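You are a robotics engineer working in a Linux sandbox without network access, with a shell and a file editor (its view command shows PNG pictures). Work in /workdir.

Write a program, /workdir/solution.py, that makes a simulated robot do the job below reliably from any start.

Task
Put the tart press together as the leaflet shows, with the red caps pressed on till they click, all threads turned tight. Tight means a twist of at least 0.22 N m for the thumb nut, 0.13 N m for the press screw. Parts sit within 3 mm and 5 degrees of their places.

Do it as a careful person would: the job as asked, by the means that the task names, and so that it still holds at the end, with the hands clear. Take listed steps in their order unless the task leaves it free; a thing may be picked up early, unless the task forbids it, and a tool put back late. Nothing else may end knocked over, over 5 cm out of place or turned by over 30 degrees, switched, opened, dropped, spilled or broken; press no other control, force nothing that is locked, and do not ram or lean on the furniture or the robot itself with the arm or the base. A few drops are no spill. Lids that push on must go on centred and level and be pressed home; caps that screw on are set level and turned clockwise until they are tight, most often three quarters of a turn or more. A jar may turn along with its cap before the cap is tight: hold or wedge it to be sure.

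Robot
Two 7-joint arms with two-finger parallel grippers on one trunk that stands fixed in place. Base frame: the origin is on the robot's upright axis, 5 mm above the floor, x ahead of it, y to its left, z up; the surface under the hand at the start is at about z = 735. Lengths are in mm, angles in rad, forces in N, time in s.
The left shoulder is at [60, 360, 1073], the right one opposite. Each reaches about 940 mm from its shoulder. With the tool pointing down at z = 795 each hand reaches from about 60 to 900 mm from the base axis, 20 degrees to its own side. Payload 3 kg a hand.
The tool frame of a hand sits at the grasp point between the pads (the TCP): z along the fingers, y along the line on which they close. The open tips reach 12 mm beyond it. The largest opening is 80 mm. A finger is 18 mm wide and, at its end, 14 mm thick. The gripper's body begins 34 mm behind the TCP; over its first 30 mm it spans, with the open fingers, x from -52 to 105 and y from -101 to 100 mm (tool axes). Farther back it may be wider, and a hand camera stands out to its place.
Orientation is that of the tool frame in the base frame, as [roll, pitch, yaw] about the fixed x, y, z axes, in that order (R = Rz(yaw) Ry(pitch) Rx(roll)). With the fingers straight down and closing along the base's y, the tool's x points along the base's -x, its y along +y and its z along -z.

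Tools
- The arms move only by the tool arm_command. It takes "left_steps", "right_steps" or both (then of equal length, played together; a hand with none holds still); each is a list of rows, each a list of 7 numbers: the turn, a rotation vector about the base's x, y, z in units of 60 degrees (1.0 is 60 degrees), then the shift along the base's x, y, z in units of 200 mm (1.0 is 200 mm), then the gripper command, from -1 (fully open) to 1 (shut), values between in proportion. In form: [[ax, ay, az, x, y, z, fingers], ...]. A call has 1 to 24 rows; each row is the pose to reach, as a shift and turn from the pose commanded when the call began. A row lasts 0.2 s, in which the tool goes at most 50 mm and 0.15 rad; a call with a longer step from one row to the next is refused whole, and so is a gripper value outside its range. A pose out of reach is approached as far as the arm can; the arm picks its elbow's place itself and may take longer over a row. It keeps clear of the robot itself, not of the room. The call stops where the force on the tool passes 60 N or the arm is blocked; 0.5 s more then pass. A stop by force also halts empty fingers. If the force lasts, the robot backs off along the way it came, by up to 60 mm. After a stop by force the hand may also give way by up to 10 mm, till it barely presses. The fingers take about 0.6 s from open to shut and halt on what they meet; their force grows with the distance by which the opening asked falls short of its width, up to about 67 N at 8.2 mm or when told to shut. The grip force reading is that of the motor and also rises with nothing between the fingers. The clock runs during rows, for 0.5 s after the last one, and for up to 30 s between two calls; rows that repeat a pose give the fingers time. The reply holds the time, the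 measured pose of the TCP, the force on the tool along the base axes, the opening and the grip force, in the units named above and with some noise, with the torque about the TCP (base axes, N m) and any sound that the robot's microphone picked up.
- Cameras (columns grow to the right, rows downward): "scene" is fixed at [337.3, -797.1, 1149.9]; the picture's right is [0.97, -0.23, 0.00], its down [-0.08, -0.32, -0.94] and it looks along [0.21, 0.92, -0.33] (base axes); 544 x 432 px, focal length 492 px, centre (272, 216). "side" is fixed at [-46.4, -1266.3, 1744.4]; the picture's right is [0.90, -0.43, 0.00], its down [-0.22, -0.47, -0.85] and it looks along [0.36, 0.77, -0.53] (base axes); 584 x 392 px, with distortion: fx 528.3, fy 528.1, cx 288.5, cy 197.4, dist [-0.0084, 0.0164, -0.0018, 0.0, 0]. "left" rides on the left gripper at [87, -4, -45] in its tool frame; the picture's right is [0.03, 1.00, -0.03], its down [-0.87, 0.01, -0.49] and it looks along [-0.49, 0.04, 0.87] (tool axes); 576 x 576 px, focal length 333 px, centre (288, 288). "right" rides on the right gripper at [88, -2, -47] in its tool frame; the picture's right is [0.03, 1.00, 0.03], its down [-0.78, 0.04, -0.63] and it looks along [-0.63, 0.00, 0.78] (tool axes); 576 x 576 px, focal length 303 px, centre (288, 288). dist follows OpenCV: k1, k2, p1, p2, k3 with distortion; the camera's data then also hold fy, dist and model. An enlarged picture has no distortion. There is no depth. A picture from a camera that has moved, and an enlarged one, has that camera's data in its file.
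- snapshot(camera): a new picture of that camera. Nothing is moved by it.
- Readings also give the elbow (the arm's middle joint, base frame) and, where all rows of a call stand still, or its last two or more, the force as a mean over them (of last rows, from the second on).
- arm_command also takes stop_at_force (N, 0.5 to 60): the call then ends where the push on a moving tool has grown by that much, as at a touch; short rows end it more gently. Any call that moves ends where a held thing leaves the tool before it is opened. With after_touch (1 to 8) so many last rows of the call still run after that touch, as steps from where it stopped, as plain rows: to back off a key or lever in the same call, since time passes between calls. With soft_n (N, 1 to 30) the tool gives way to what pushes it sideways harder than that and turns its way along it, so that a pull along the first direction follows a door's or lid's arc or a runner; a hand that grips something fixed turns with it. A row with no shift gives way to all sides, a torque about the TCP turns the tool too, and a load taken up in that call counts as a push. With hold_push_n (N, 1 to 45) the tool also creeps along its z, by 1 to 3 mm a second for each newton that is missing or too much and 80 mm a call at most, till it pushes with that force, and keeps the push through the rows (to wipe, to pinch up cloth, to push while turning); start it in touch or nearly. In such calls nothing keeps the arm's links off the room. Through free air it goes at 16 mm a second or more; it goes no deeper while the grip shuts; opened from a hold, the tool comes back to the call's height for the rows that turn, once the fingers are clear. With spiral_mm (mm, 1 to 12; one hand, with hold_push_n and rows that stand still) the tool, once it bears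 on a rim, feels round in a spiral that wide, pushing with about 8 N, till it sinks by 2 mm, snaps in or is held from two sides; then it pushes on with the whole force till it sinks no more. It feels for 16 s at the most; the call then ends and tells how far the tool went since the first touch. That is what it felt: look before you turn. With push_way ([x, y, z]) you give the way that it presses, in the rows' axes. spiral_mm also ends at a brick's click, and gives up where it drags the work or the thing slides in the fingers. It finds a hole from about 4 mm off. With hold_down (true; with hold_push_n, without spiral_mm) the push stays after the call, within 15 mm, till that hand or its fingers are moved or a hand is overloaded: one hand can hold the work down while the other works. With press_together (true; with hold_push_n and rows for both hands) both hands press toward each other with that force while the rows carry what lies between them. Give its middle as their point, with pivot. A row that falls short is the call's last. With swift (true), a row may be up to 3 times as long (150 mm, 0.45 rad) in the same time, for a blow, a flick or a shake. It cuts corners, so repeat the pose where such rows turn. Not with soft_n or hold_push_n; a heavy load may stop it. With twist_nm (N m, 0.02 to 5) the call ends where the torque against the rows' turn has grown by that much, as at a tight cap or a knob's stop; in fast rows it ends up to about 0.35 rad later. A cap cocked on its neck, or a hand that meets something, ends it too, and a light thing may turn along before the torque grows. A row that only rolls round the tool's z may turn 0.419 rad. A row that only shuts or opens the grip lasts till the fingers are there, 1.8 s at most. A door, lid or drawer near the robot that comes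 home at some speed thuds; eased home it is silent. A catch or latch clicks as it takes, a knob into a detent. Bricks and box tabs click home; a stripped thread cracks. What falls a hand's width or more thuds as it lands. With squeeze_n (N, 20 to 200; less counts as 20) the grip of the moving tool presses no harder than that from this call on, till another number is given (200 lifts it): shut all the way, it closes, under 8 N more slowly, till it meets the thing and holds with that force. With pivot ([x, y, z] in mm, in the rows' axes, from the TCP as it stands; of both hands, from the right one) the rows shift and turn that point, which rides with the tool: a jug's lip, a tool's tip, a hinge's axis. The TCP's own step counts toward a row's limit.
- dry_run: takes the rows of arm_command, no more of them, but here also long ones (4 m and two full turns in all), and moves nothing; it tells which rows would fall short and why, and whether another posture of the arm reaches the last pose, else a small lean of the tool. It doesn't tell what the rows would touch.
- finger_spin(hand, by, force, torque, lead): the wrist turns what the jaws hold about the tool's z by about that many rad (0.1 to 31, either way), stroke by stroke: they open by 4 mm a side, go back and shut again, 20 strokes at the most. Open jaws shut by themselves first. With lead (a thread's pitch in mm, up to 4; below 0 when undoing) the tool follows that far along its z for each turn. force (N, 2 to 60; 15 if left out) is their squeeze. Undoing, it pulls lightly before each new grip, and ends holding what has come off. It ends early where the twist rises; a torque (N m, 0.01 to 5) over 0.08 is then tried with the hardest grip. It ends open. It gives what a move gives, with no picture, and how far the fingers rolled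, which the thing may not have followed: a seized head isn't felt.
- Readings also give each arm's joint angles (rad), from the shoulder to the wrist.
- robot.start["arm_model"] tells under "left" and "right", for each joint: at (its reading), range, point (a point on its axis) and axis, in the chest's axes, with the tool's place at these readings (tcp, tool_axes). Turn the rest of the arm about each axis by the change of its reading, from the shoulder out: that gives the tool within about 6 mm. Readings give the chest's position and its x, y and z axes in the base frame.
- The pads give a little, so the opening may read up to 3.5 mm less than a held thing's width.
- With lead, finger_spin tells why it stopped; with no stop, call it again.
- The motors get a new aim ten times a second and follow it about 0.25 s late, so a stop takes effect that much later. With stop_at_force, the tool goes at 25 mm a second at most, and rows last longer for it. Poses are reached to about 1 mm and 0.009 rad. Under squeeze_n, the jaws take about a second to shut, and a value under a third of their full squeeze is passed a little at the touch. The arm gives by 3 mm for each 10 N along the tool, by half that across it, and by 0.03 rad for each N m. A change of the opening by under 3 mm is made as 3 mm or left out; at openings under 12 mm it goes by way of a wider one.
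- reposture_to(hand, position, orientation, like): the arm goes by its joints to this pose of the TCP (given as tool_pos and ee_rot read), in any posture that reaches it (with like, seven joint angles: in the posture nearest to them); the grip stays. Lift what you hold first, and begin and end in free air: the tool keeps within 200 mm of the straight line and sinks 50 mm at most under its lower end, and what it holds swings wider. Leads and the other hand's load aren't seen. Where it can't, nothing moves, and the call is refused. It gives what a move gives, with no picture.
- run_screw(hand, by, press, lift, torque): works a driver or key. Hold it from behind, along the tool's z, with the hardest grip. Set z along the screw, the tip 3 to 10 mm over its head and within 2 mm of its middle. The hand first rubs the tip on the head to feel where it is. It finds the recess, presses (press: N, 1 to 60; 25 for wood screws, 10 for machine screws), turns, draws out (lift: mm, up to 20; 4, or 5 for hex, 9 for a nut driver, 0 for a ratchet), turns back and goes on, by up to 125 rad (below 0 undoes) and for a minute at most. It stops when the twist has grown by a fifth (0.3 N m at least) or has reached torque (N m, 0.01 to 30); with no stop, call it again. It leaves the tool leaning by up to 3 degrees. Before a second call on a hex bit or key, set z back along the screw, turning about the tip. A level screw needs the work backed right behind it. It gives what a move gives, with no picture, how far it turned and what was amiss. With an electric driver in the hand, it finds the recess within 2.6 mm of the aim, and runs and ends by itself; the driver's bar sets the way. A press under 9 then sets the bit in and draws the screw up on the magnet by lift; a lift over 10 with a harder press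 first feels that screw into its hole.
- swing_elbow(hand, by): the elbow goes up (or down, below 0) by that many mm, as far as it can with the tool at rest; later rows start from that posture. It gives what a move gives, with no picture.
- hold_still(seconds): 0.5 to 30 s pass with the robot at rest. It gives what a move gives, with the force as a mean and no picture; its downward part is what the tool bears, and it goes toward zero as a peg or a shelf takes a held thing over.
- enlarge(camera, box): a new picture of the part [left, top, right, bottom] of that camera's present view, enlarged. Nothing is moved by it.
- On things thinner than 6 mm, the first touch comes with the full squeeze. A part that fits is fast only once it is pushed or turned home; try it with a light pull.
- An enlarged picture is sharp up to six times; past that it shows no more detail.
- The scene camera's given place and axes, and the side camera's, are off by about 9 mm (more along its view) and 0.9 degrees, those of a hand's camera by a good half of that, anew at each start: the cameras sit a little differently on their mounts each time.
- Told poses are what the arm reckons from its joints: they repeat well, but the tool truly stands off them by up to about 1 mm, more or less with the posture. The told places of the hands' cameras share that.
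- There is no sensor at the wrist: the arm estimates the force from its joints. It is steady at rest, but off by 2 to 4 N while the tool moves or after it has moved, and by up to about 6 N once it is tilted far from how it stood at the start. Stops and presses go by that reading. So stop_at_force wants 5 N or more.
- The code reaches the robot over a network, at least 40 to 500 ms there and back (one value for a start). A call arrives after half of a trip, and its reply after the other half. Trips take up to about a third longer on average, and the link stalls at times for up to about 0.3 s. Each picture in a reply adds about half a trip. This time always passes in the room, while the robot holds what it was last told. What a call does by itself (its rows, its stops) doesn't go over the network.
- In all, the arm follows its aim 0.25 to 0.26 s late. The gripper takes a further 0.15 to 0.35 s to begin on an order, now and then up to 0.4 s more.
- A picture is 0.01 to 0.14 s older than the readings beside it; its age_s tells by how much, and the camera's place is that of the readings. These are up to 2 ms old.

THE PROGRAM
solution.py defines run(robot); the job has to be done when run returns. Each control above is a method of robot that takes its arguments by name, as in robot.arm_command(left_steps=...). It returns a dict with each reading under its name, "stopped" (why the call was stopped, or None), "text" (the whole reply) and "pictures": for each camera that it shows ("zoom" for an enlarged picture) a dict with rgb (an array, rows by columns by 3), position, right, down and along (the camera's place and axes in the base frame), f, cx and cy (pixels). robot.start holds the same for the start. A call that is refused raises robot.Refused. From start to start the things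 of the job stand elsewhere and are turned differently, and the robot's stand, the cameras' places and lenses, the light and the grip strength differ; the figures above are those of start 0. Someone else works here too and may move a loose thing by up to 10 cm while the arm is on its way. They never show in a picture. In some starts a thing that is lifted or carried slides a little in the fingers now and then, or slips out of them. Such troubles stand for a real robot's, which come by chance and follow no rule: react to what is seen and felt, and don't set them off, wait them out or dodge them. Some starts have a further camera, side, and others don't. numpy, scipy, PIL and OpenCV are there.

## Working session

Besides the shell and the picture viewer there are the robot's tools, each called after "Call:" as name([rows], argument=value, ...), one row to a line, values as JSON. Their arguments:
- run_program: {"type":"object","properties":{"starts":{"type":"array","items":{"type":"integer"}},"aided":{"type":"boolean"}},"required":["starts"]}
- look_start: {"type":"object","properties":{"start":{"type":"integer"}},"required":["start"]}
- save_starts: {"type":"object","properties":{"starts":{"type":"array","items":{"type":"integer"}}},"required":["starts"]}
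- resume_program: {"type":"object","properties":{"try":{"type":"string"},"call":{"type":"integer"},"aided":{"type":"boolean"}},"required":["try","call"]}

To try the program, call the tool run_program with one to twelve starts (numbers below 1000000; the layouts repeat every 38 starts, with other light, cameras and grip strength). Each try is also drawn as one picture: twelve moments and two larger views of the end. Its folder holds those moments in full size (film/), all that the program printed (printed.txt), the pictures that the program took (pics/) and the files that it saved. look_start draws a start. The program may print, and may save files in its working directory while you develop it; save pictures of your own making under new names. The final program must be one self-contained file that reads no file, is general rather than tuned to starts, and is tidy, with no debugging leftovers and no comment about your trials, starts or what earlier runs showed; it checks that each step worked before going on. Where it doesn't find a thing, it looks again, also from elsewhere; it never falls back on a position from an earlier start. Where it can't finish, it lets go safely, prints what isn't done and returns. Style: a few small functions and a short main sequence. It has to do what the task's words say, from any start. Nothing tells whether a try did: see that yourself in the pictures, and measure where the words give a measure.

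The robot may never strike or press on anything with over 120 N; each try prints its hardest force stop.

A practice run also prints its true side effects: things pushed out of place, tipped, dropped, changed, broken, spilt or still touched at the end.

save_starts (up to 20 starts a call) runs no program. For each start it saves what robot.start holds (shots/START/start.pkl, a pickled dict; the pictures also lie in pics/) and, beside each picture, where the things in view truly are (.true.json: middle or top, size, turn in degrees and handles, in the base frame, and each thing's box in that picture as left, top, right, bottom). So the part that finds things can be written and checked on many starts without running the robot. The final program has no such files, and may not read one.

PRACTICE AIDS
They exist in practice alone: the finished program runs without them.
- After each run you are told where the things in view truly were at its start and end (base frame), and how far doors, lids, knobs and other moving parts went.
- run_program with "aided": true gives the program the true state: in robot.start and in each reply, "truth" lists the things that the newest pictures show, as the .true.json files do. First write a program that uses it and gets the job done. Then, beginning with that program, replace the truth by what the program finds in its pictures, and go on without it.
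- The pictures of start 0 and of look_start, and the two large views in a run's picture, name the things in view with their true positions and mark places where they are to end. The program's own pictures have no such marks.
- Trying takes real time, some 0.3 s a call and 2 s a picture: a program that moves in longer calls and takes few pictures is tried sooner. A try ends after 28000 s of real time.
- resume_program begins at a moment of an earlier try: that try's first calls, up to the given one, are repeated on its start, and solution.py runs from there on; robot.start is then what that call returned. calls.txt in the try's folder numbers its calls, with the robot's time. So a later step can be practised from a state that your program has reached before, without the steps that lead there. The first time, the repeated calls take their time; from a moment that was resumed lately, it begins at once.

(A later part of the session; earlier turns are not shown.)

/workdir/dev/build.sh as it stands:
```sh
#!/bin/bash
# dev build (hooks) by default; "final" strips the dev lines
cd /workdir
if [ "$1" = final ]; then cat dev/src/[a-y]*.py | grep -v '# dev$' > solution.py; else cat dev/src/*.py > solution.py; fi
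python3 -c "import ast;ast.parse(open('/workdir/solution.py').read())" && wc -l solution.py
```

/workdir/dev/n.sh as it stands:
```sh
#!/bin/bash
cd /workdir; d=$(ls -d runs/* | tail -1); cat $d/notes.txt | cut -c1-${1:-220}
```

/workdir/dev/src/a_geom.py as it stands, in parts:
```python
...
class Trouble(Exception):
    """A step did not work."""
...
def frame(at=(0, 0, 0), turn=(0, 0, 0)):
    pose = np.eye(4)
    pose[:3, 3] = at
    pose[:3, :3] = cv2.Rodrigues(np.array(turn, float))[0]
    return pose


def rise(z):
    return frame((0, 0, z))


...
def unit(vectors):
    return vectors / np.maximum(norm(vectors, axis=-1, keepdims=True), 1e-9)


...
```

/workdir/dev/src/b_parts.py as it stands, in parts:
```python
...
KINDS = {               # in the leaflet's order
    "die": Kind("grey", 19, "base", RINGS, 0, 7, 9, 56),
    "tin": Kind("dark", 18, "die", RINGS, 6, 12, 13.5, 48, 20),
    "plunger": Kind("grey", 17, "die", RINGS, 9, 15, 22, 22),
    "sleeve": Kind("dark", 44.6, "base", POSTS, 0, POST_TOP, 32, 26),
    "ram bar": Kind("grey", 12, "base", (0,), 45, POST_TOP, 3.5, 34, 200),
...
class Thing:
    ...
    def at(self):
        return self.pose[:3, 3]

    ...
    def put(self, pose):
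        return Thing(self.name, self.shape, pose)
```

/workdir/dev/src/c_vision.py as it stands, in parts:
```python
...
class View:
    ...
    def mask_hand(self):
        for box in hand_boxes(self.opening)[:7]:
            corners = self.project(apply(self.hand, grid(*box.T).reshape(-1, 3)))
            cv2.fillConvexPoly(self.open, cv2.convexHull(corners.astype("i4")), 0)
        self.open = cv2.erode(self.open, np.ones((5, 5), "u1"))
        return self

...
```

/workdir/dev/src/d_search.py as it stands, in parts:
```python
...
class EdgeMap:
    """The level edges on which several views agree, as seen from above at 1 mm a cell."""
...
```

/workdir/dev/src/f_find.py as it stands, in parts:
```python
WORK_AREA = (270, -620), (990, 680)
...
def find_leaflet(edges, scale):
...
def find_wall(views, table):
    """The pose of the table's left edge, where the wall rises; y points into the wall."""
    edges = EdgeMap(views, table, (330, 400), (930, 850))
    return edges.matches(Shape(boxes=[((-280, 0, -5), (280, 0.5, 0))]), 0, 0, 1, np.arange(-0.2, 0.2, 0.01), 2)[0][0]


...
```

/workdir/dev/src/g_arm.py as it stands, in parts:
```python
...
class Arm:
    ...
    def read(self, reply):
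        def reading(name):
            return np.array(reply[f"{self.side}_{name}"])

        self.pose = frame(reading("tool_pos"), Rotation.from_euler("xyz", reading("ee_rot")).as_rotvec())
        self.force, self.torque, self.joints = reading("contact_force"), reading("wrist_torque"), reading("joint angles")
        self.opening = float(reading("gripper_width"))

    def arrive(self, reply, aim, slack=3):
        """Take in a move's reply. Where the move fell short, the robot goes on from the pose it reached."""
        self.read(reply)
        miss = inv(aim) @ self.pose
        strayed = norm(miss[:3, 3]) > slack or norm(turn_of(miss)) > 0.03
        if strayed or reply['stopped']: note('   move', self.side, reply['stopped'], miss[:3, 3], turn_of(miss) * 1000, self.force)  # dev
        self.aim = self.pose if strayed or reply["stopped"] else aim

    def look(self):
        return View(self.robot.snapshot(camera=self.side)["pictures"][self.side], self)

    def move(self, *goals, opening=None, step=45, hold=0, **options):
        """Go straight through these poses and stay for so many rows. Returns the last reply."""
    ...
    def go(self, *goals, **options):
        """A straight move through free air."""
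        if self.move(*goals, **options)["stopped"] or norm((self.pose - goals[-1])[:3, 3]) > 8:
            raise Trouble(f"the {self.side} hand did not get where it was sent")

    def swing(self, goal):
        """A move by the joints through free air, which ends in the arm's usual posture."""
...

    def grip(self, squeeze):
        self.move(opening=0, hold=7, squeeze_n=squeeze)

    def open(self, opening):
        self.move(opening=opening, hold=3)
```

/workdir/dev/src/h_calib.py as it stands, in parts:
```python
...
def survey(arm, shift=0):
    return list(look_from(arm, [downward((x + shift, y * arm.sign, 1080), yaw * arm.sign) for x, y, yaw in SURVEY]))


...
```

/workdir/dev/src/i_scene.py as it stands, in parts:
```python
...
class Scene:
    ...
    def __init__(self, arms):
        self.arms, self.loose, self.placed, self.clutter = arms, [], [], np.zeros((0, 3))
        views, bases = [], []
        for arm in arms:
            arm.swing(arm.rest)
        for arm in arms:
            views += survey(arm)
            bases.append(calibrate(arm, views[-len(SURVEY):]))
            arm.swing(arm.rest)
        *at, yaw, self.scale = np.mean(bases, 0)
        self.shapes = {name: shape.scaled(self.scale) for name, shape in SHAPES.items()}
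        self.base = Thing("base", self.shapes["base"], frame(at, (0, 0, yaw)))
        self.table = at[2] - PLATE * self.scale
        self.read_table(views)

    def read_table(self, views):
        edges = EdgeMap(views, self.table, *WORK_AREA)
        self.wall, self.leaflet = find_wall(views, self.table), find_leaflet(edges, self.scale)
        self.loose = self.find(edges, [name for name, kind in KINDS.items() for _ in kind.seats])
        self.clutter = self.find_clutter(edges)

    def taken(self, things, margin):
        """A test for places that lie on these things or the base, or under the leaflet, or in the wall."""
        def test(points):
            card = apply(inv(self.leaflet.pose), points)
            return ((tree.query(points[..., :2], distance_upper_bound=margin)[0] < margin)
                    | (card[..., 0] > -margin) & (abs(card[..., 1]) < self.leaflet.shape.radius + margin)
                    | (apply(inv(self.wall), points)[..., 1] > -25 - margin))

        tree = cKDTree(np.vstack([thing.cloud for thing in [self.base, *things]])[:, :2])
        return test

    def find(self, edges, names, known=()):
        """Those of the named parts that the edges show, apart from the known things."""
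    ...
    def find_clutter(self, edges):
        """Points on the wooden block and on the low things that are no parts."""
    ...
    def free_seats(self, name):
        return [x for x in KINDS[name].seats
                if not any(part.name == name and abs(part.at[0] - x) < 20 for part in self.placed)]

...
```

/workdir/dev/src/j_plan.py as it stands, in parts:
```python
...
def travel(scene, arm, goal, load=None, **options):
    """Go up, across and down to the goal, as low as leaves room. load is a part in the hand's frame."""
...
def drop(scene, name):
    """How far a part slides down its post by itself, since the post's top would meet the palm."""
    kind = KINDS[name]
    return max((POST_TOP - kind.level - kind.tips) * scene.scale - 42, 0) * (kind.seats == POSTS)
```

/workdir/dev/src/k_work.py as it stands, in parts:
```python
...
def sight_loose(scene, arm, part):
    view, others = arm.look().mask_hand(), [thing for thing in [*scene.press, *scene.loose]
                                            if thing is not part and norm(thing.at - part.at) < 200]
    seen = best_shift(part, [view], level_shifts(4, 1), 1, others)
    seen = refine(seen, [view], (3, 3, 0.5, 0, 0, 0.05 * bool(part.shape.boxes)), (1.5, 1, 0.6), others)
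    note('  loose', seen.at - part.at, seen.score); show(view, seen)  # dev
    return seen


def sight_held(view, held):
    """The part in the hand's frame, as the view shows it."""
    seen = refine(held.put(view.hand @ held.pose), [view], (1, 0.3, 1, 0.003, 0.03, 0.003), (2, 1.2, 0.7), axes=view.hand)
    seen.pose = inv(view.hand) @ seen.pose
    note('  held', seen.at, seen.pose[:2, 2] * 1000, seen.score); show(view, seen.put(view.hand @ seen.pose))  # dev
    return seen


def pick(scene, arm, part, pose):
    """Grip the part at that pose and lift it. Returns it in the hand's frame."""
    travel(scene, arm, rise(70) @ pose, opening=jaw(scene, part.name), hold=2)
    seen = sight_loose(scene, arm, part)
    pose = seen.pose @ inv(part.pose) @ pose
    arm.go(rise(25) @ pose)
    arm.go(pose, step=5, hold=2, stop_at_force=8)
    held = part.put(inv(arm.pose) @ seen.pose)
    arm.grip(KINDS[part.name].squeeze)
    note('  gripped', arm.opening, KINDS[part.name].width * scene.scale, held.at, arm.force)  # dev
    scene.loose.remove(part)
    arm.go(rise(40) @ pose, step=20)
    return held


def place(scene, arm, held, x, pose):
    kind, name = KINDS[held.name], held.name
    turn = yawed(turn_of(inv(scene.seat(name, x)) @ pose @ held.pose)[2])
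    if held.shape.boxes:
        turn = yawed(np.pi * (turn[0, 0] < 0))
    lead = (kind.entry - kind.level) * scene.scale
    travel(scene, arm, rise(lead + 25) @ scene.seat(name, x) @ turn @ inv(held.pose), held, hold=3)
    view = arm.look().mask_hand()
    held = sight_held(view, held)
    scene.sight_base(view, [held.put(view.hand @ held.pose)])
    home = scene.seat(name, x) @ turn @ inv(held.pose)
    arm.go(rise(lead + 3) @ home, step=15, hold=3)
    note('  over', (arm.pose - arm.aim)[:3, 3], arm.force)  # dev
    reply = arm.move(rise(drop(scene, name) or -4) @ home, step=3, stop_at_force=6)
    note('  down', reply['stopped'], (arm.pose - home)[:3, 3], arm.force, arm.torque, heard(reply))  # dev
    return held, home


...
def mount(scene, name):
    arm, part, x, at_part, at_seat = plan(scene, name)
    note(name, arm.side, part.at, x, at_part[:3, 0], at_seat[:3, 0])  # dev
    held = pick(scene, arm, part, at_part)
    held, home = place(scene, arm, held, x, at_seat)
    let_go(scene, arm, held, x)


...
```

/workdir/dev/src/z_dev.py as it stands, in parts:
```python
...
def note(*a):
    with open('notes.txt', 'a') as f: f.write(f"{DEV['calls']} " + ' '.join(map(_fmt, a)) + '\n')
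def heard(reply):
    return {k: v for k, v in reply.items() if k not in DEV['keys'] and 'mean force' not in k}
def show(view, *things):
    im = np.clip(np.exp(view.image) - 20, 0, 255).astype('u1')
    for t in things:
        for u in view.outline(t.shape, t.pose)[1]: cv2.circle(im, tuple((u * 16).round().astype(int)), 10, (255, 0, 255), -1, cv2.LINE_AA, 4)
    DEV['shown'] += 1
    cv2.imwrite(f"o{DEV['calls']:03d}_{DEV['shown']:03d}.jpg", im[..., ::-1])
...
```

```bash
/workdir/dev/n.sh
```

```text
64 == keep die sim 0 real 55.05
64 options ((2.64 left -48) (2.58 left 48) (2.85 right -48) (2.94 right 48))
64 die left [605.55 418.83 733.68] 48 [-1.00 -0.00 -0.00] [-0.53 0.85 -0.00]
64   travel 80.00
68   loose [-0.27 0.66 -0.16] 0.79
71   gripped 50.60 52.09 [-0.18 0.31 20.58] [-1.30 -0.70 -0.70]
72   travel 200.00
76   held [-0.29 0.11 20.90] [-2.90 3.71] 0.65
76   base [-0.23 0.48 -1.12] -0.02 0.73
77   over [0.25 -0.33 -0.37] [-0.90 -1.20 -1.20]
78    * arm_command {'stopped in row 5 (left hand)': "the force on the tool changed by as much as was asked; the commanded pose now lies on the row's line, as far along as the tool got"}
78    move left stopped in row 5 (left hand): the force on the tool changed by as much as was asked; the commanded pose now lies on the row's line, as far along as the tool got [-0.80 0.30 -4.64] [2.11 -4.09 -1.99] [-1.4
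78   down stopped in row 5 (left hand): the force on the tool changed by as much as was asked; the commanded pose now lies on the row's line, as far along as the tool got [0.65 -0.53 0.64] [-1.40 -1.30 0.50] [0.45 -0.31 
81   base [0.01 -0.04 0.41] -0.52 0.83
81   seated [-0.06 0.02 0.78] [0.07 6.81] 0.81
81 == keep die sim 158.20 real 77.55
81 options ((2.85 right -48))
81 die right [780.86 -194.69 733.68] -48 [-1.00 -0.00 -0.00] [-0.47 -0.88 0.00]
81   travel 110.00
84   travel 80.00
88   loose [0.23 -0.06 0.29] 0.80
91   gripped 51.40 52.09 [-0.10 -0.32 19.83] [-2.50 -1.00 1.50]
92   travel 170.00
96   held [-0.10 -0.10 19.52] [4.99 -1.79] 0.72
96   base [-0.17 -0.23 1.42] 0.40 0.72
97   over [-0.35 0.44 0.18] [-0.80 -1.00 -0.80]
98    * arm_command {'stopped in row 5 (right hand)': "the force on the tool changed by as much as was asked; the commanded pose now lies on the row's line, as far along as the tool got"}
98    move right stopped in row 5 (right hand): the force on the tool changed by as much as was asked; the commanded pose now lies on the row's line, as far along as the tool got [-1.12 -0.36 -4.10] [1.80 0.01 0.11] [-0.
98   down stopped in row 5 (right hand): the force on the tool changed by as much as was asked; the commanded pose now lies on the row's line, as far along as the tool got [0.85 0.84 0.09] [-0.60 0.40 0.70] [0.00 0.04 -0
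101   base [0.09 -0.08 -0.11] -0.75 0.81
101   seated [-0.10 0.13 0.39] [-3.16 -2.84] 0.83
101 == keep tin sim 197.90 real 101.37
101 options ((2.66 left -48) (2.59 left 48) (2.41 right -48) (2.50 right 48) (2.83 right -48) (2.92 right 48))
101 tin right [374.60 -147.98 733.68] -48 [-1.00 -0.00 -0.00] [-0.47 -0.88 0.00]
101   travel 170.00
105   loose [0.21 -0.19 0.03] 0.71
108   gripped 44.30 44.65 [-0.24 -0.35 24.59] [-2.10 0.00 1.30]
109   travel 170.00
113   held [-0.44 -0.13 24.21] [4.46 -0.78] 0.67
113   base [-0.16 -0.03 0.17] 0.49 0.66
114   over [-0.10 0.33 -0.12] [-1.00 -1.10 0.50]
115    * arm_command {'stopped in row 5 (right hand)': "the force on the tool changed by as much as was asked; the commanded pose now lies on the row's line, as far along as the tool got"}
115    move right stopped in row 5 (right hand): the force on the tool changed by as much as was asked; the commanded pose now lies on the row's line, as far along as the tool got [-0.32 -0.16 -4.87] [-1.19 0.54 -0.14] [
115   down stopped in row 5 (right hand): the force on the tool changed by as much as was asked; the commanded pose now lies on the row's line, as far along as the tool got [0.30 0.23 0.86] [-1.30 -1.00 2.00] [0.19 0.04 
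118   base [0.29 -0.15 -0.09] -0.43 0.80
118   seated [0.20 0.10 -0.18] [-3.54 -3.26] 0.65
118 == keep tin sim 230.20 real 122.05
118 options ((2.59 left 48) (2.93 right 48))
118 tin left [481.49 70.42 733.68] 48 [-1.00 0.09 -0.00] [-0.52 0.85 -0.00]
118   travel 80.00
121   travel 80.00
125   loose [-0.58 -0.25 0.00] 0.73
128   gripped 0.00 44.65 [0.18 -0.16 24.72] [-0.70 -0.40 0.90]
129   travel 170.00
133   held [0.25 -0.12 24.97] [-1.12 0.59] -0.11
133   base [-0.07 0.54 -1.56] 0.49 0.81
134   over [-0.50 0.41 0.19] [-1.30 0.00 -0.60]
135   down None [0.10 -0.19 -4.03] [-1.10 1.30 -0.40] [0.06 -0.16 -0.08] {}
138   base [0.09 -0.09 0.09] 0.11 0.67
138   seated [0.11 0.12 -3.57] [2.35 -2.41] 0.21
138 == keep plunger sim 275.10 real 144.92
138 options ((2.58 left -48) (2.50 left 48) (2.57 left -48) (2.49 left 48) (3.03 right -48) (3.12 right 48))
138 plunger left [467.37 389.89 733.68] 48 [-1.00 0.00 -0.00] [-0.53 0.85 -0.00]
138   travel 140.00
140    * reposture_to {'stops so far': '1, the hardest at 74 N', 'stopped (left hand)': 'the force on the tool passed its limit at 74 N (the readings are from after the stop); the commanded pose is now the measured one'}
140    move left stopped (left hand): the force on the tool passed its limit at 74 N (the readings are from after the stop); the commanded pose is now the measured one [-122.33 -295.89 -4.32] [22.10 -29.53 912.61] [-0.50
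140   posture [0.54 0.39 -0.08 2.08 0.09 0.64 -0.52] ([[-0.08 -0.01  0.    2.7   0.    0.45 -0.07]] [0.00])
140   File "solution.py", line 964, in run
    mount(scene, name)
  File "solution.py", line 954, in mount
    held = pick(scene, arm, part, at_part)
  File "solution.py", line 906, in pick
    travel(scene, arm, rise(70) @ pose, opening=jaw(scene, part.name), hold=2)
  File "solution.py", line 855, in travel
    arm.swing(over)
  File "solution.py", line 658, in swing
    raise Trouble(f"the {self.side} arm did not get where it was sent")
<run_path>.Trouble: the left arm did not get where it was sent
140 == end sim 280.10 real 149.12
```

```bash
cd /workdir && python3 - <<'E'
p='/workdir/dev/src/g_arm.py';s=open(p).read()
s=s.replace('''    def grip(self, squeeze):''','''    def feel(self, goal, force=6, step=3):
        """Go slowly toward the goal till the hand meets something. Returns whether it did."""
        start = self.aim
        touched = bool(self.move(goal, step=step, stop_at_force=force)["stopped"])
        if touched:
            way = unit((goal - start)[:3, 3])
            self.aim = frame(way * (way @ (self.pose - goal)[:3, 3])) @ goal
        return touched

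    def grip(self, squeeze):''').replace("if strayed or reply['stopped']: note('   move', self.side, reply['stopped'],","if (strayed or reply['stopped']) and 'as much as was asked' not in str(reply['stopped']): note('   move', self.side,")
open(p,'w').write(s)
p='/workdir/dev/src/z_dev.py';s=open(p).read()
s=s.replace("and 'mean force' not in k}","and 'mean force' not in k and 'as much as was asked' not in str(v)}")
open(p,'w').write(s)
p='/workdir/dev/src/i_scene.py';s=open(p).read()
s=s.replace('''        self.read_table(views)

    def read_table(self, views):
        edges = EdgeMap(views, self.table, *WORK_AREA)
        self.wall, self.leaflet = find_wall(views, self.table), find_leaflet(edges, self.scale)
        self.loose = self.find(edges, [name for name, kind in KINDS.items() for _ in kind.seats])
        self.clutter = self.find_clutter(edges)
''','''        edges = EdgeMap(views, self.table, *WORK_AREA)
        self.wall, self.leaflet = find_wall(views, self.table), find_leaflet(edges, self.scale)
        self.read_table(edges)

    def look_again(self, shift):
        """Find all loose things anew, from places shifted by so much."""
        views = []
        for arm in self.arms:
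            views += [view.mask_hand() for view in survey(arm, shift)]
            arm.swing(arm.rest)
        self.read_table(EdgeMap(views, self.table, *WORK_AREA))

    def read_table(self, edges):
        self.loose = self.find(edges, [name for name in KINDS for _ in self.free_seats(name)])
        note('loose', [(t.name, int(t.at[0]), int(t.at[1]), t.score) for t in self.loose])  # dev
        self.clutter = self.find_clutter(edges)
''')
open(p,'w').write(s)
p='/workdir/dev/src/k_work.py';s=open(p).read()
s=s.replace('''    arm.go(pose, step=5, hold=2, stop_at_force=8)
    held = part.put(inv(arm.pose) @ seen.pose)
''','''    if arm.feel(pose, 8, 5):
        raise Trouble(f"something is in the way of the {part.name}")
    held = sight_held(arm.look().mask_hand(), part.put(inv(arm.pose) @ seen.pose))
''').replace('''    note('  loose', seen.at - part.at, seen.score); show(view, seen)  # dev
''','''    note('  loose', seen.at - part.at, seen.score); show(view, seen)  # dev
    if seen.score < 0.3:
        raise Trouble(f"the {part.name} is not where it was")
''').replace('''show(view, seen.put(view.hand @ seen.pose))  # dev
''','''show(view, seen.put(view.hand @ seen.pose))  # dev
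    if seen.score < 0.25:
        raise Trouble(f"the {held.name} is not between the fingers")
''').replace('''    reply = arm.move(rise(drop(scene, name) or -4) @ home, step=3, stop_at_force=6)
    note('  down', reply['stopped'], (arm.pose - home)[:3, 3], arm.force, arm.torque, heard(reply))  # dev''','''    touched = arm.feel(rise(drop(scene, name) or -4) @ home)
    note('  down', touched, (arm.pose - home)[:3, 3], drop(scene, name), arm.force)  # dev''')
s=s.replace('''            mount(scene, name)
''','''            try:
                mount(scene, name)
            except Trouble as trouble:
                note('TROUBLE', trouble)  # dev
                if 'fingers' not in str(trouble) and 'where it was' not in str(trouble) or max(a.fingers for a in scene.arms) == 1: raise  # dev
                for arm in scene.arms:
                    travel(scene, arm, arm.rest)
                scene.look_again(0)
''')
open(p,'w').write(s)
E
dev/build.sh; echo /workdir/runs/014_start0/s118.pkl > dev/resume.txt; head -3 runs/014_start0/calls.txt; sed -n '117,119p;53,55p' runs/014_start0/calls.txt
```

```text
1060 solution.py
1 1.7 s reposture_to
2 4.7 s reposture_to
3 7.2 s reposture_to
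53 99.0 s arm_command
54 99.4 s snapshot
55 108.7 s reposture_to
117 230.2 s arm_command
118 230.6 s snapshot
119 233.0 s arm_command
```

```bash
cd /workdir; wc -l dev/src/*; cat dev/resume.txt
```

```text
  177 dev/src/a_geom.py
   73 dev/src/b_parts.py
  133 dev/src/c_vision.py
   52 dev/src/d_search.py
  105 dev/src/f_find.py
  135 dev/src/g_arm.py
   46 dev/src/h_calib.py
   94 dev/src/i_scene.py
   87 dev/src/j_plan.py
   92 dev/src/k_work.py
   66 dev/src/z_dev.py
 1060 total
/workdir/runs/014_start0/s118.pkl
```

```bash
cd /workdir/dev/src; cat a_geom.py b_parts.py c_vision.py
```

```text
"""Put the tart press together.

The hand cameras are calibrated on the finger pads and the press base, and every part is found by
fitting its edge model. Each part is looked at again before it is gripped, measured in the
fingers, set in by touch and checked in its seat. Lengths are in mm, poses are 4 x 4 matrices.
"""
from collections import Counter
from copy import deepcopy
from dataclasses import dataclass
from itertools import product

import cv2
import numpy as np
from numpy.linalg import inv, norm
from scipy import ndimage
from scipy.spatial import ConvexHull, cKDTree
from scipy.spatial.distance import cdist
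from scipy.spatial.transform import Rotation


class Trouble(Exception):
    """A step did not work."""


# ---------------------------------------------------------------- geometry

def frame(at=(0, 0, 0), turn=(0, 0, 0)):
    pose = np.eye(4)
    pose[:3, 3] = at
    pose[:3, :3] = cv2.Rodrigues(np.array(turn, float))[0]
    return pose


def rise(z):
    return frame((0, 0, z))


def yawed(angle):
    return frame(turn=(0, 0, angle))


def pitched(angle):
    return frame(turn=(0, angle, 0))


def apply(pose, points):
    return points @ pose[:3, :3].T + pose[:3, 3]


def turn_of(pose):
    return Rotation.from_matrix(pose[:3, :3]).as_rotvec()


def unit(vectors):
    return vectors / np.maximum(norm(vectors, axis=-1, keepdims=True), 1e-9)


def spread(low, high, step):
    return np.linspace(low, high, int(np.ceil(norm(np.subtract(high, low)) / step)) + 1)


def grid(*axes):
    return np.stack(np.meshgrid(*axes, indexing="ij"), -1)


def level_shifts(reach, step):
    return grid(spread(-reach, reach, step), spread(-reach, reach, step), [0]).reshape(-1, 3)


def circle(x, radius, z, count):
    """Points on a level circle, and their tangents."""
    angle = np.arange(count) * 2 * np.pi / count
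    cos, sin = np.cos(angle), np.sin(angle)
    return np.c_[x + radius * cos, radius * sin, z + 0 * cos], np.c_[-sin, cos, 0 * cos]


def line(start, end, step=2):
    """Points on a straight edge, and their tangents."""
    points = spread(start, end, step)[1:-1]
    return points, np.tile(unit(np.subtract(end, start)), (len(points), 1))


class Shape:
    """Turned bodies and boxes, less turned holes. A turned form is (x, [(radius, z), ...])."""
    rolls = (0,)        # turns about its own axis that are worth telling apart

    def __init__(self, turned=(), holes=(), boxes=(), scale=1.0):
        self.turned = [(x * scale, np.array(form) * scale) for x, form in turned]
        self.holes = [(x * scale, np.array(form) * scale) for x, form in holes]
        self.boxes = [np.array(box) * scale for box in boxes]
        self.creases = [circle(x, radius, z, int(20 + 2 * radius))
                        for x, form in self.turned + self.holes for radius, z in form]
        for box in self.boxes:
            corners = grid(*box.T).reshape(-1, 3)
            self.creases += [line(a, b, norm(b - a) ** 0.5 / 5) for a, b in product(corners, repeat=2)
                             if (a != b).sum() == 1 and (a <= b).all()]
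        skin = [circle(x, radius, z, int(6 + 2 * radius))[0] for x, form in self.turned
                for a, b in zip(form, [*form[1:], (0, form[-1, 1])]) for radius, z in spread(a, b, 5)]
        skin += [grid(*(spread(a, b, 6) for a, b in box.T)).reshape(-1, 3) for box in self.boxes]
        self.cloud = np.vstack(skin)
        self.height = self.cloud[:, 2].max()
        self.radius = self.cloud[:, 1].max()

    def scaled(self, scale):
        return type(self)(self.turned, self.holes, self.boxes, scale)

    def contains(self, points):
        def depth(x, form):
            radius = np.interp(points[..., 2], form[:, 1], form[:, 0], -1, -1)
            return radius - np.hypot(points[..., 0] - x, points[..., 1])

        inside = np.zeros(points.shape[:-1], bool)
        for body in self.turned:
            inside |= depth(*body) > 0.1
        for low, high in self.boxes:
            inside |= ((points > low) & (points < high)).all(-1)
        for hole in self.holes:
            inside &= depth(*hole) < -0.1
        return inside

    def hides(self, points, eye):
        """Which of the points this shape hides from the eye."""
        steps = np.geomspace(0.4, 150, 40)[:, None]
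        return self.contains(points[:, None] + unit(eye - points)[:, None] * steps).any(1)

    def lines(self, eye, grain):
        """Points and tangents of the creases and outlines; grain adds those of no fixed place."""
        found = list(self.creases)
        for x, form in self.turned:
            away, bearing = np.hypot(eye[0] - x, eye[1]), np.arctan2(eye[1], eye[0] - x)
            for (r0, z0), (r1, z1) in zip(form, form[1:]):
                graze = r0 + (eye[2] - z0) * (r1 - r0) / max(z1 - z0, 1e-6)
                if z1 - z0 > 4 and abs(graze) < away:
                    for angle in bearing + np.arccos(graze / away) * np.array([-1, 1]):
                        cos, sin = np.cos(angle), np.sin(angle)
                        found.append(line((x + r0 * cos, r0 * sin, z0), (x + r1 * cos, r1 * sin, z1)))
        return [np.vstack(column) for column in zip(*found)]


class Screw(Shape):
    """A turned shape with a threaded shaft and a knob of six lobes."""
    rolls = np.arange(4) * np.pi / 12

    @staticmethod
    def lobed(points, power=1):
        wide = np.hypot(points[..., 0], points[..., 1]) > 12
        swell = (1 + 0.085 * wide * np.cos(6 * np.arctan2(points[..., 1], points[..., 0]))) ** power
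        return points * np.stack([swell, swell, swell ** 0], -1)

    def contains(self, points):
        return super().contains(self.lobed(points, -1))

    def lines(self, eye, grain):
        (radius, low), (_, high) = self.turned[0][1][1:3]
        thread = [circle(0, radius, z, 5) for z in spread(low, high, 1.3) if grain]
        points, tangents = (np.vstack(column) for column in zip(super().lines(eye, grain), *thread))
        return self.lobed(points), unit(self.lobed(points + 0.01 * tangents) - self.lobed(points))


def pair(x, form):
    return [(-x, form), (x, form)]


def hand_boxes(opening):
    """The room that the hand takes up, in its tool frame: six finger pieces, then the body."""
    half = opening / 2
    finger = [((-9, half, -6), (9, half + 15, 12)), ((-10, half + 6, -15), (10, half + 21, -5)),
              ((-11, half + 10, -35), (11, half + 27, -14))]
    other = [((a[0], -b[1], a[2]), (b[0], -a[1], b[2])) for a, b in finger]
    body = [((-23, -104, -50), (23, 104, -34)), ((-32, -105, -125), (32, 105, -50)),
            ((-53, -19, -85), (-20, 19, -45)), ((76, -24, -90), (120, 24, -44)),
            ((30, -12, -105), (80, 12, -68)), ((-70, -70, -260), (70, 70, -112))]
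    return np.array(finger + other + body, float)


HAND_CORNERS = np.vstack([grid(*box.T).reshape(-1, 3) for box in hand_boxes(0)[6:]])

# ---------------------------------------------------------------- the parts, at scale 1

POST_X, RING_X, POST_TOP, PLATE = 105, 48, 122, 20
SLAB = ((-125, -17, 0), (125, 17, 12))
SHAPES = {
    "base": Shape(pair(RING_X, [(34, 0), (34, 7)])
                  + pair(POST_X, [(5.9, 0), (5.9, 101.6), (4, 101.6), (4, 120.3), (3, POST_TOP)]),
                  pair(RING_X, [(28.8, 0), (28.8, 3.8), (30, 7)]), [((-144.3, -49.5, -PLATE), (144.3, 49.5, 0))]),
    "die": Shape([(0, [(27.9, 0), (27.9, 19)])], [(0, [(17.3, 6.2), (22.7, 19)])]),
    "tin": Shape([(0, [(17.1, 0), (23.8, 18)])], [(0, [(16.7, 2.8), (23, 18)])]),
    "plunger": Shape([(0, [(15.2, 0), (22.1, 17), (11, 17), (11, 36), (4.95, 36), (4.95, 55.7), (3, 59)])]),
    "sleeve": Shape([(0, [(12.95, 0), (12.95, 44.6)])], [(0, [(6.5, 0), (6.5, 44.6)])]),
    "ram bar": Shape([], pair(POST_X, [(9.8, 0), (9.8, 11), (10.8, 12)])
                     + pair(RING_X, [(5.5, 0), (5.5, 11), (6.5, 12)])
                     + [(0, [(7.4, 0), (7.4, 11), (8.4, 12)])], [SLAB]),
    "bush": Shape([(0, [(8.9, 0), (8.9, 11.2), (13.4, 11.2), (13.4, 20.8)])], [(0, [(6.5, 0), (6.5, 20.8)])]),
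    "cap": Shape([(0, [(10.95, 0), (10.95, 15), (8, 18)])]),
    "pad": Shape([(0, [(7, 0), (7, 8), (11.95, 8), (11.95, 17), (11, 18)])]),
    "bridge": Shape([(0, [(13.9, 12), (13.9, 15.5)])],
                    pair(POST_X, [(4.5, 0), (4.5, 11), (5.5, 12)]) + [(0, [(7, 0), (7, 14.5), (8.3, 15.5)])], [SLAB]),
    "nut": Shape([(0, [(8.2, 0), (8.2, 5.5), (15.3, 5.5), (15.3, 16)])], [(0, [(4.4, 0), (4.4, 16)])]),
    "screw": Screw([(0, [(4, 0), (5.9, 2.5), (5.9, 60), (22.9, 60), (22.9, 72.2)])]),
}


@dataclass
class Kind:
    colour: str
    rim: float          # height of its clearest level edge
    host: str           # what it sits on or in
    seats: tuple        # x of its seats on the base
    level: float        # height of its seats over the plate
    entry: float        # height over the plate at which it can first touch
    tips: float         # height of the fingertips on the part
    width: float        # its width there
    squeeze: float = 40


RINGS, POSTS = (-RING_X, RING_X), (-POST_X, POST_X)
KINDS = {               # in the leaflet's order
    "die": Kind("grey", 19, "base", RINGS, 0, 7, 9, 56),
    "tin": Kind("dark", 18, "die", RINGS, 6, 12, 13.5, 48, 20),
    "plunger": Kind("grey", 17, "die", RINGS, 9, 15, 22, 22),
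    "sleeve": Kind("dark", 44.6, "base", POSTS, 0, POST_TOP, 32, 26),
    "ram bar": Kind("grey", 12, "base", (0,), 45, POST_TOP, 3.5, 34, 200),
    "bush": Kind("brass", 20.8, "base", POSTS, 46, POST_TOP, 11, 27),
    "cap": Kind("red", 15, "ram bar", RINGS, 57, 68, 4, 22, 200),
    "pad": Kind("blue", 17, "ram bar", (0,), 49, 57, 9.5, 24),
    "bridge": Kind("green", 12, "base", (0,), 102, POST_TOP, 2, 34, 200),
    "nut": Kind("dark", 16, "base", POSTS, 114, POST_TOP, 4, 31),
    "screw": Kind("dark", 72.2, "bridge", (0,), 67, 118, 57, 46, 200),
}


@dataclass(eq=False)
class Thing:
    name: str
    shape: Shape
    pose: np.ndarray
    score: float = 0.0

    @property
    def at(self):
        return self.pose[:3, 3]

    @property
    def cloud(self):
        return apply(self.pose, self.shape.cloud)

    def put(self, pose):
        return Thing(self.name, self.shape, pose)


# ---------------------------------------------------------------- fitting edge models to pictures

def sample(image, pixels):
    return cv2.remap(image, pixels.astype("f4"), None, cv2.INTER_LINEAR)


class View:
    """A picture from a hand camera, with the state of that hand."""

    def __init__(self, picture, arm):
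        self.arm, self.hand, self.opening = arm, arm.pose, arm.opening
        axes = np.c_[picture["right"], picture["down"], picture["along"]]
        self.told = frame(picture["position"], turn_of(axes))
        self.f, self.centre = picture["f"], np.array([picture["cx"], picture["cy"]]) - 0.5
        self.image = cv2.GaussianBlur(np.log(picture["rgb"].astype("f4") + 20), (0, 0), 0.7)
        self.open = np.pad(np.ones(np.subtract(self.image.shape[:2], 6), "u1"), 3)

    @property
    def camera(self):
        return self.told @ self.arm.mount

    def pixels(self, points):
        """Pixels of points that are given in the camera's frame."""
        return points[..., :2] / np.maximum(points[..., 2:], 1) * self.f + self.centre

    def project(self, points):
        return self.pixels(apply(inv(self.camera), points))

    def pixel_size(self, points):
        return np.median(apply(inv(self.camera), points)[:, 2]) / self.f

    def mask_hand(self):
        for box in hand_boxes(self.opening)[:7]:
            corners = self.project(apply(self.hand, grid(*box.T).reshape(-1, 3)))
            cv2.fillConvexPoly(self.open, cv2.convexHull(corners.astype("i4")), 0)
        self.open = cv2.erode(self.open, np.ones((5, 5), "u1"))
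        return self

    def shows(self, pixels):
        return sample(self.open, pixels[None])[0] > 0

    def outline(self, shape, pose, others=(), grain=False):
        """The shape's edge points that are in sight, with their pixels and normals."""
        eye = self.camera[:3, 3]
        points, tangents = shape.lines(apply(inv(pose), eye), grain)
        pixels = self.project(apply(pose, points))
        normals = unit(self.project(apply(pose, points + 0.1 * tangents)) - pixels)[:, ::-1] * (1, -1)
        seen = self.shows(pixels)
        for other in [Thing("", shape, pose), *others]:
            back = inv(other.pose)
            seen[seen] = ~other.shape.hides(apply(back @ pose, points[seen]), apply(back, eye))
        return points[seen], pixels[seen], normals[seen]

    def edge_offsets(self, pixels, normals, reach):
        """How far along each normal the clearest near edge lies, in pixels; nan for none."""
        steps = np.arange(-np.ceil(reach) - 1, np.ceil(reach) + 1.1, 0.5)
        colours = sample(self.image, pixels[:, None] + normals[:, None] * steps[:, None])
        slope = norm(colours[:, 2:] - colours[:, :-2], axis=2)
        steps, before, here, after = steps[2:-2], slope[:, :-2], slope[:, 1:-1], slope[:, 2:]
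        peaks = (here >= before) & (here > after) & (here > 0.035)
        merit = peaks * np.sqrt(here) * np.exp(-(steps / reach) ** 2)
        offsets = steps + 0.25 * (before - after) / np.minimum(before - 2 * here + after, -1e-6)
        best = np.arange(len(pixels)), merit.argmax(1)
        return np.where(merit[best] > 0, offsets[best], np.nan)

    def agreement(self, pixels, across):
        """Near 1 where the picture changes along these steps and not at right angles to them."""
        def change(step):
            return cv2.transform((sample(self.image, pixels + step) - sample(self.image, pixels - step)) ** 2, np.ones((1, 3)))

        wanted, unwanted = change(across), change(across[:, ::-1] * (1, -1))
        return (wanted - unwanted) / (wanted + unwanted + 0.03) * sample(self.open, pixels)


def fit(sightings, guess, reaches, doubt, others=()):
    """Tune numbers till the model's edges lie on those of the pictures.

    sightings(numbers) lists (view, shape, pose); edges are sought within each reach (mm) in turn.
    doubt is how far each number may be off; others are things that may hide edges.
    """
    def misses(numbers, matches):
        out = [(numbers - guess) / doubt]
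        for (view, _, pose), (points, pixels, normals, weight) in zip(sightings(numbers), matches):
            out.append(((view.project(apply(pose, points)) - pixels) * normals).sum(1) * weight)
        return np.concatenate(out)

    numbers = guess = np.array(guess, float)
    for reach in reaches:
        matches = []
        for view, shape, pose in sightings(numbers):
            points, pixels, normals = view.outline(shape, pose, others)
            offsets, size = np.zeros(0), 1
            if len(points):
                size = view.pixel_size(apply(pose, points))
                offsets = view.edge_offsets(pixels, normals, max(reach / size, 1.5))
            good = np.isfinite(offsets)
            matches.append((points[good], (pixels + normals * offsets[:, None])[good], normals[good], min(size, 0.4)))
        miss = misses(numbers, matches)
        slopes = np.array([misses(numbers + step, matches) - miss for step in np.eye(len(guess)) * 1e-4]).T / 1e-4
        change = np.zeros(len(guess))
        for _ in range(12):
            weight = 1 / (1 + (4 * (miss + slopes @ change) / reach) ** 2)
            weight[:len(guess)] = 1
            change = -np.linalg.solve(slopes.T * weight @ slopes, slopes.T * weight @ miss)
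        numbers = numbers + change
    return numbers


def best_shift(thing, views, shifts, blur=1.0, others=()):
    """The thing, moved by that one of the shifts which lays it on the most edges, and scored."""
    merit, count = np.zeros(len(shifts)), 0
    for view in views:
        points, _, normals = view.outline(thing.shape, thing.pose, others, grain=True)
        if len(points):
            points = apply(thing.pose, points)
            across = normals * max(blur / view.pixel_size(points), 1)
            merit += view.agreement(view.project(points + shifts[:, None]), across).sum(1)
            count += len(points)
    return Thing(thing.name, thing.shape, frame(shifts[merit.argmax()]) @ thing.pose, merit.max() / max(count, 30))


def refine(thing, views, doubt, reaches=(3, 2, 1, 0.6), others=(), axes=np.eye(4)):
    """The thing as the views show it, scored; doubt is how far it may shift and turn in those axes."""
    middle = frame(thing.cloud.mean(0), turn_of(axes))

    def moved(numbers):
        return middle @ frame(numbers[:3], numbers[3:]) @ inv(middle) @ thing.pose

    numbers = fit(lambda numbers: [(view, thing.shape, moved(numbers)) for view in views],
                  np.zeros(6), reaches, np.maximum(doubt, 1e-6), others)
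    return best_shift(thing.put(moved(numbers)), views, np.zeros((1, 3)), 0.7, others)
```

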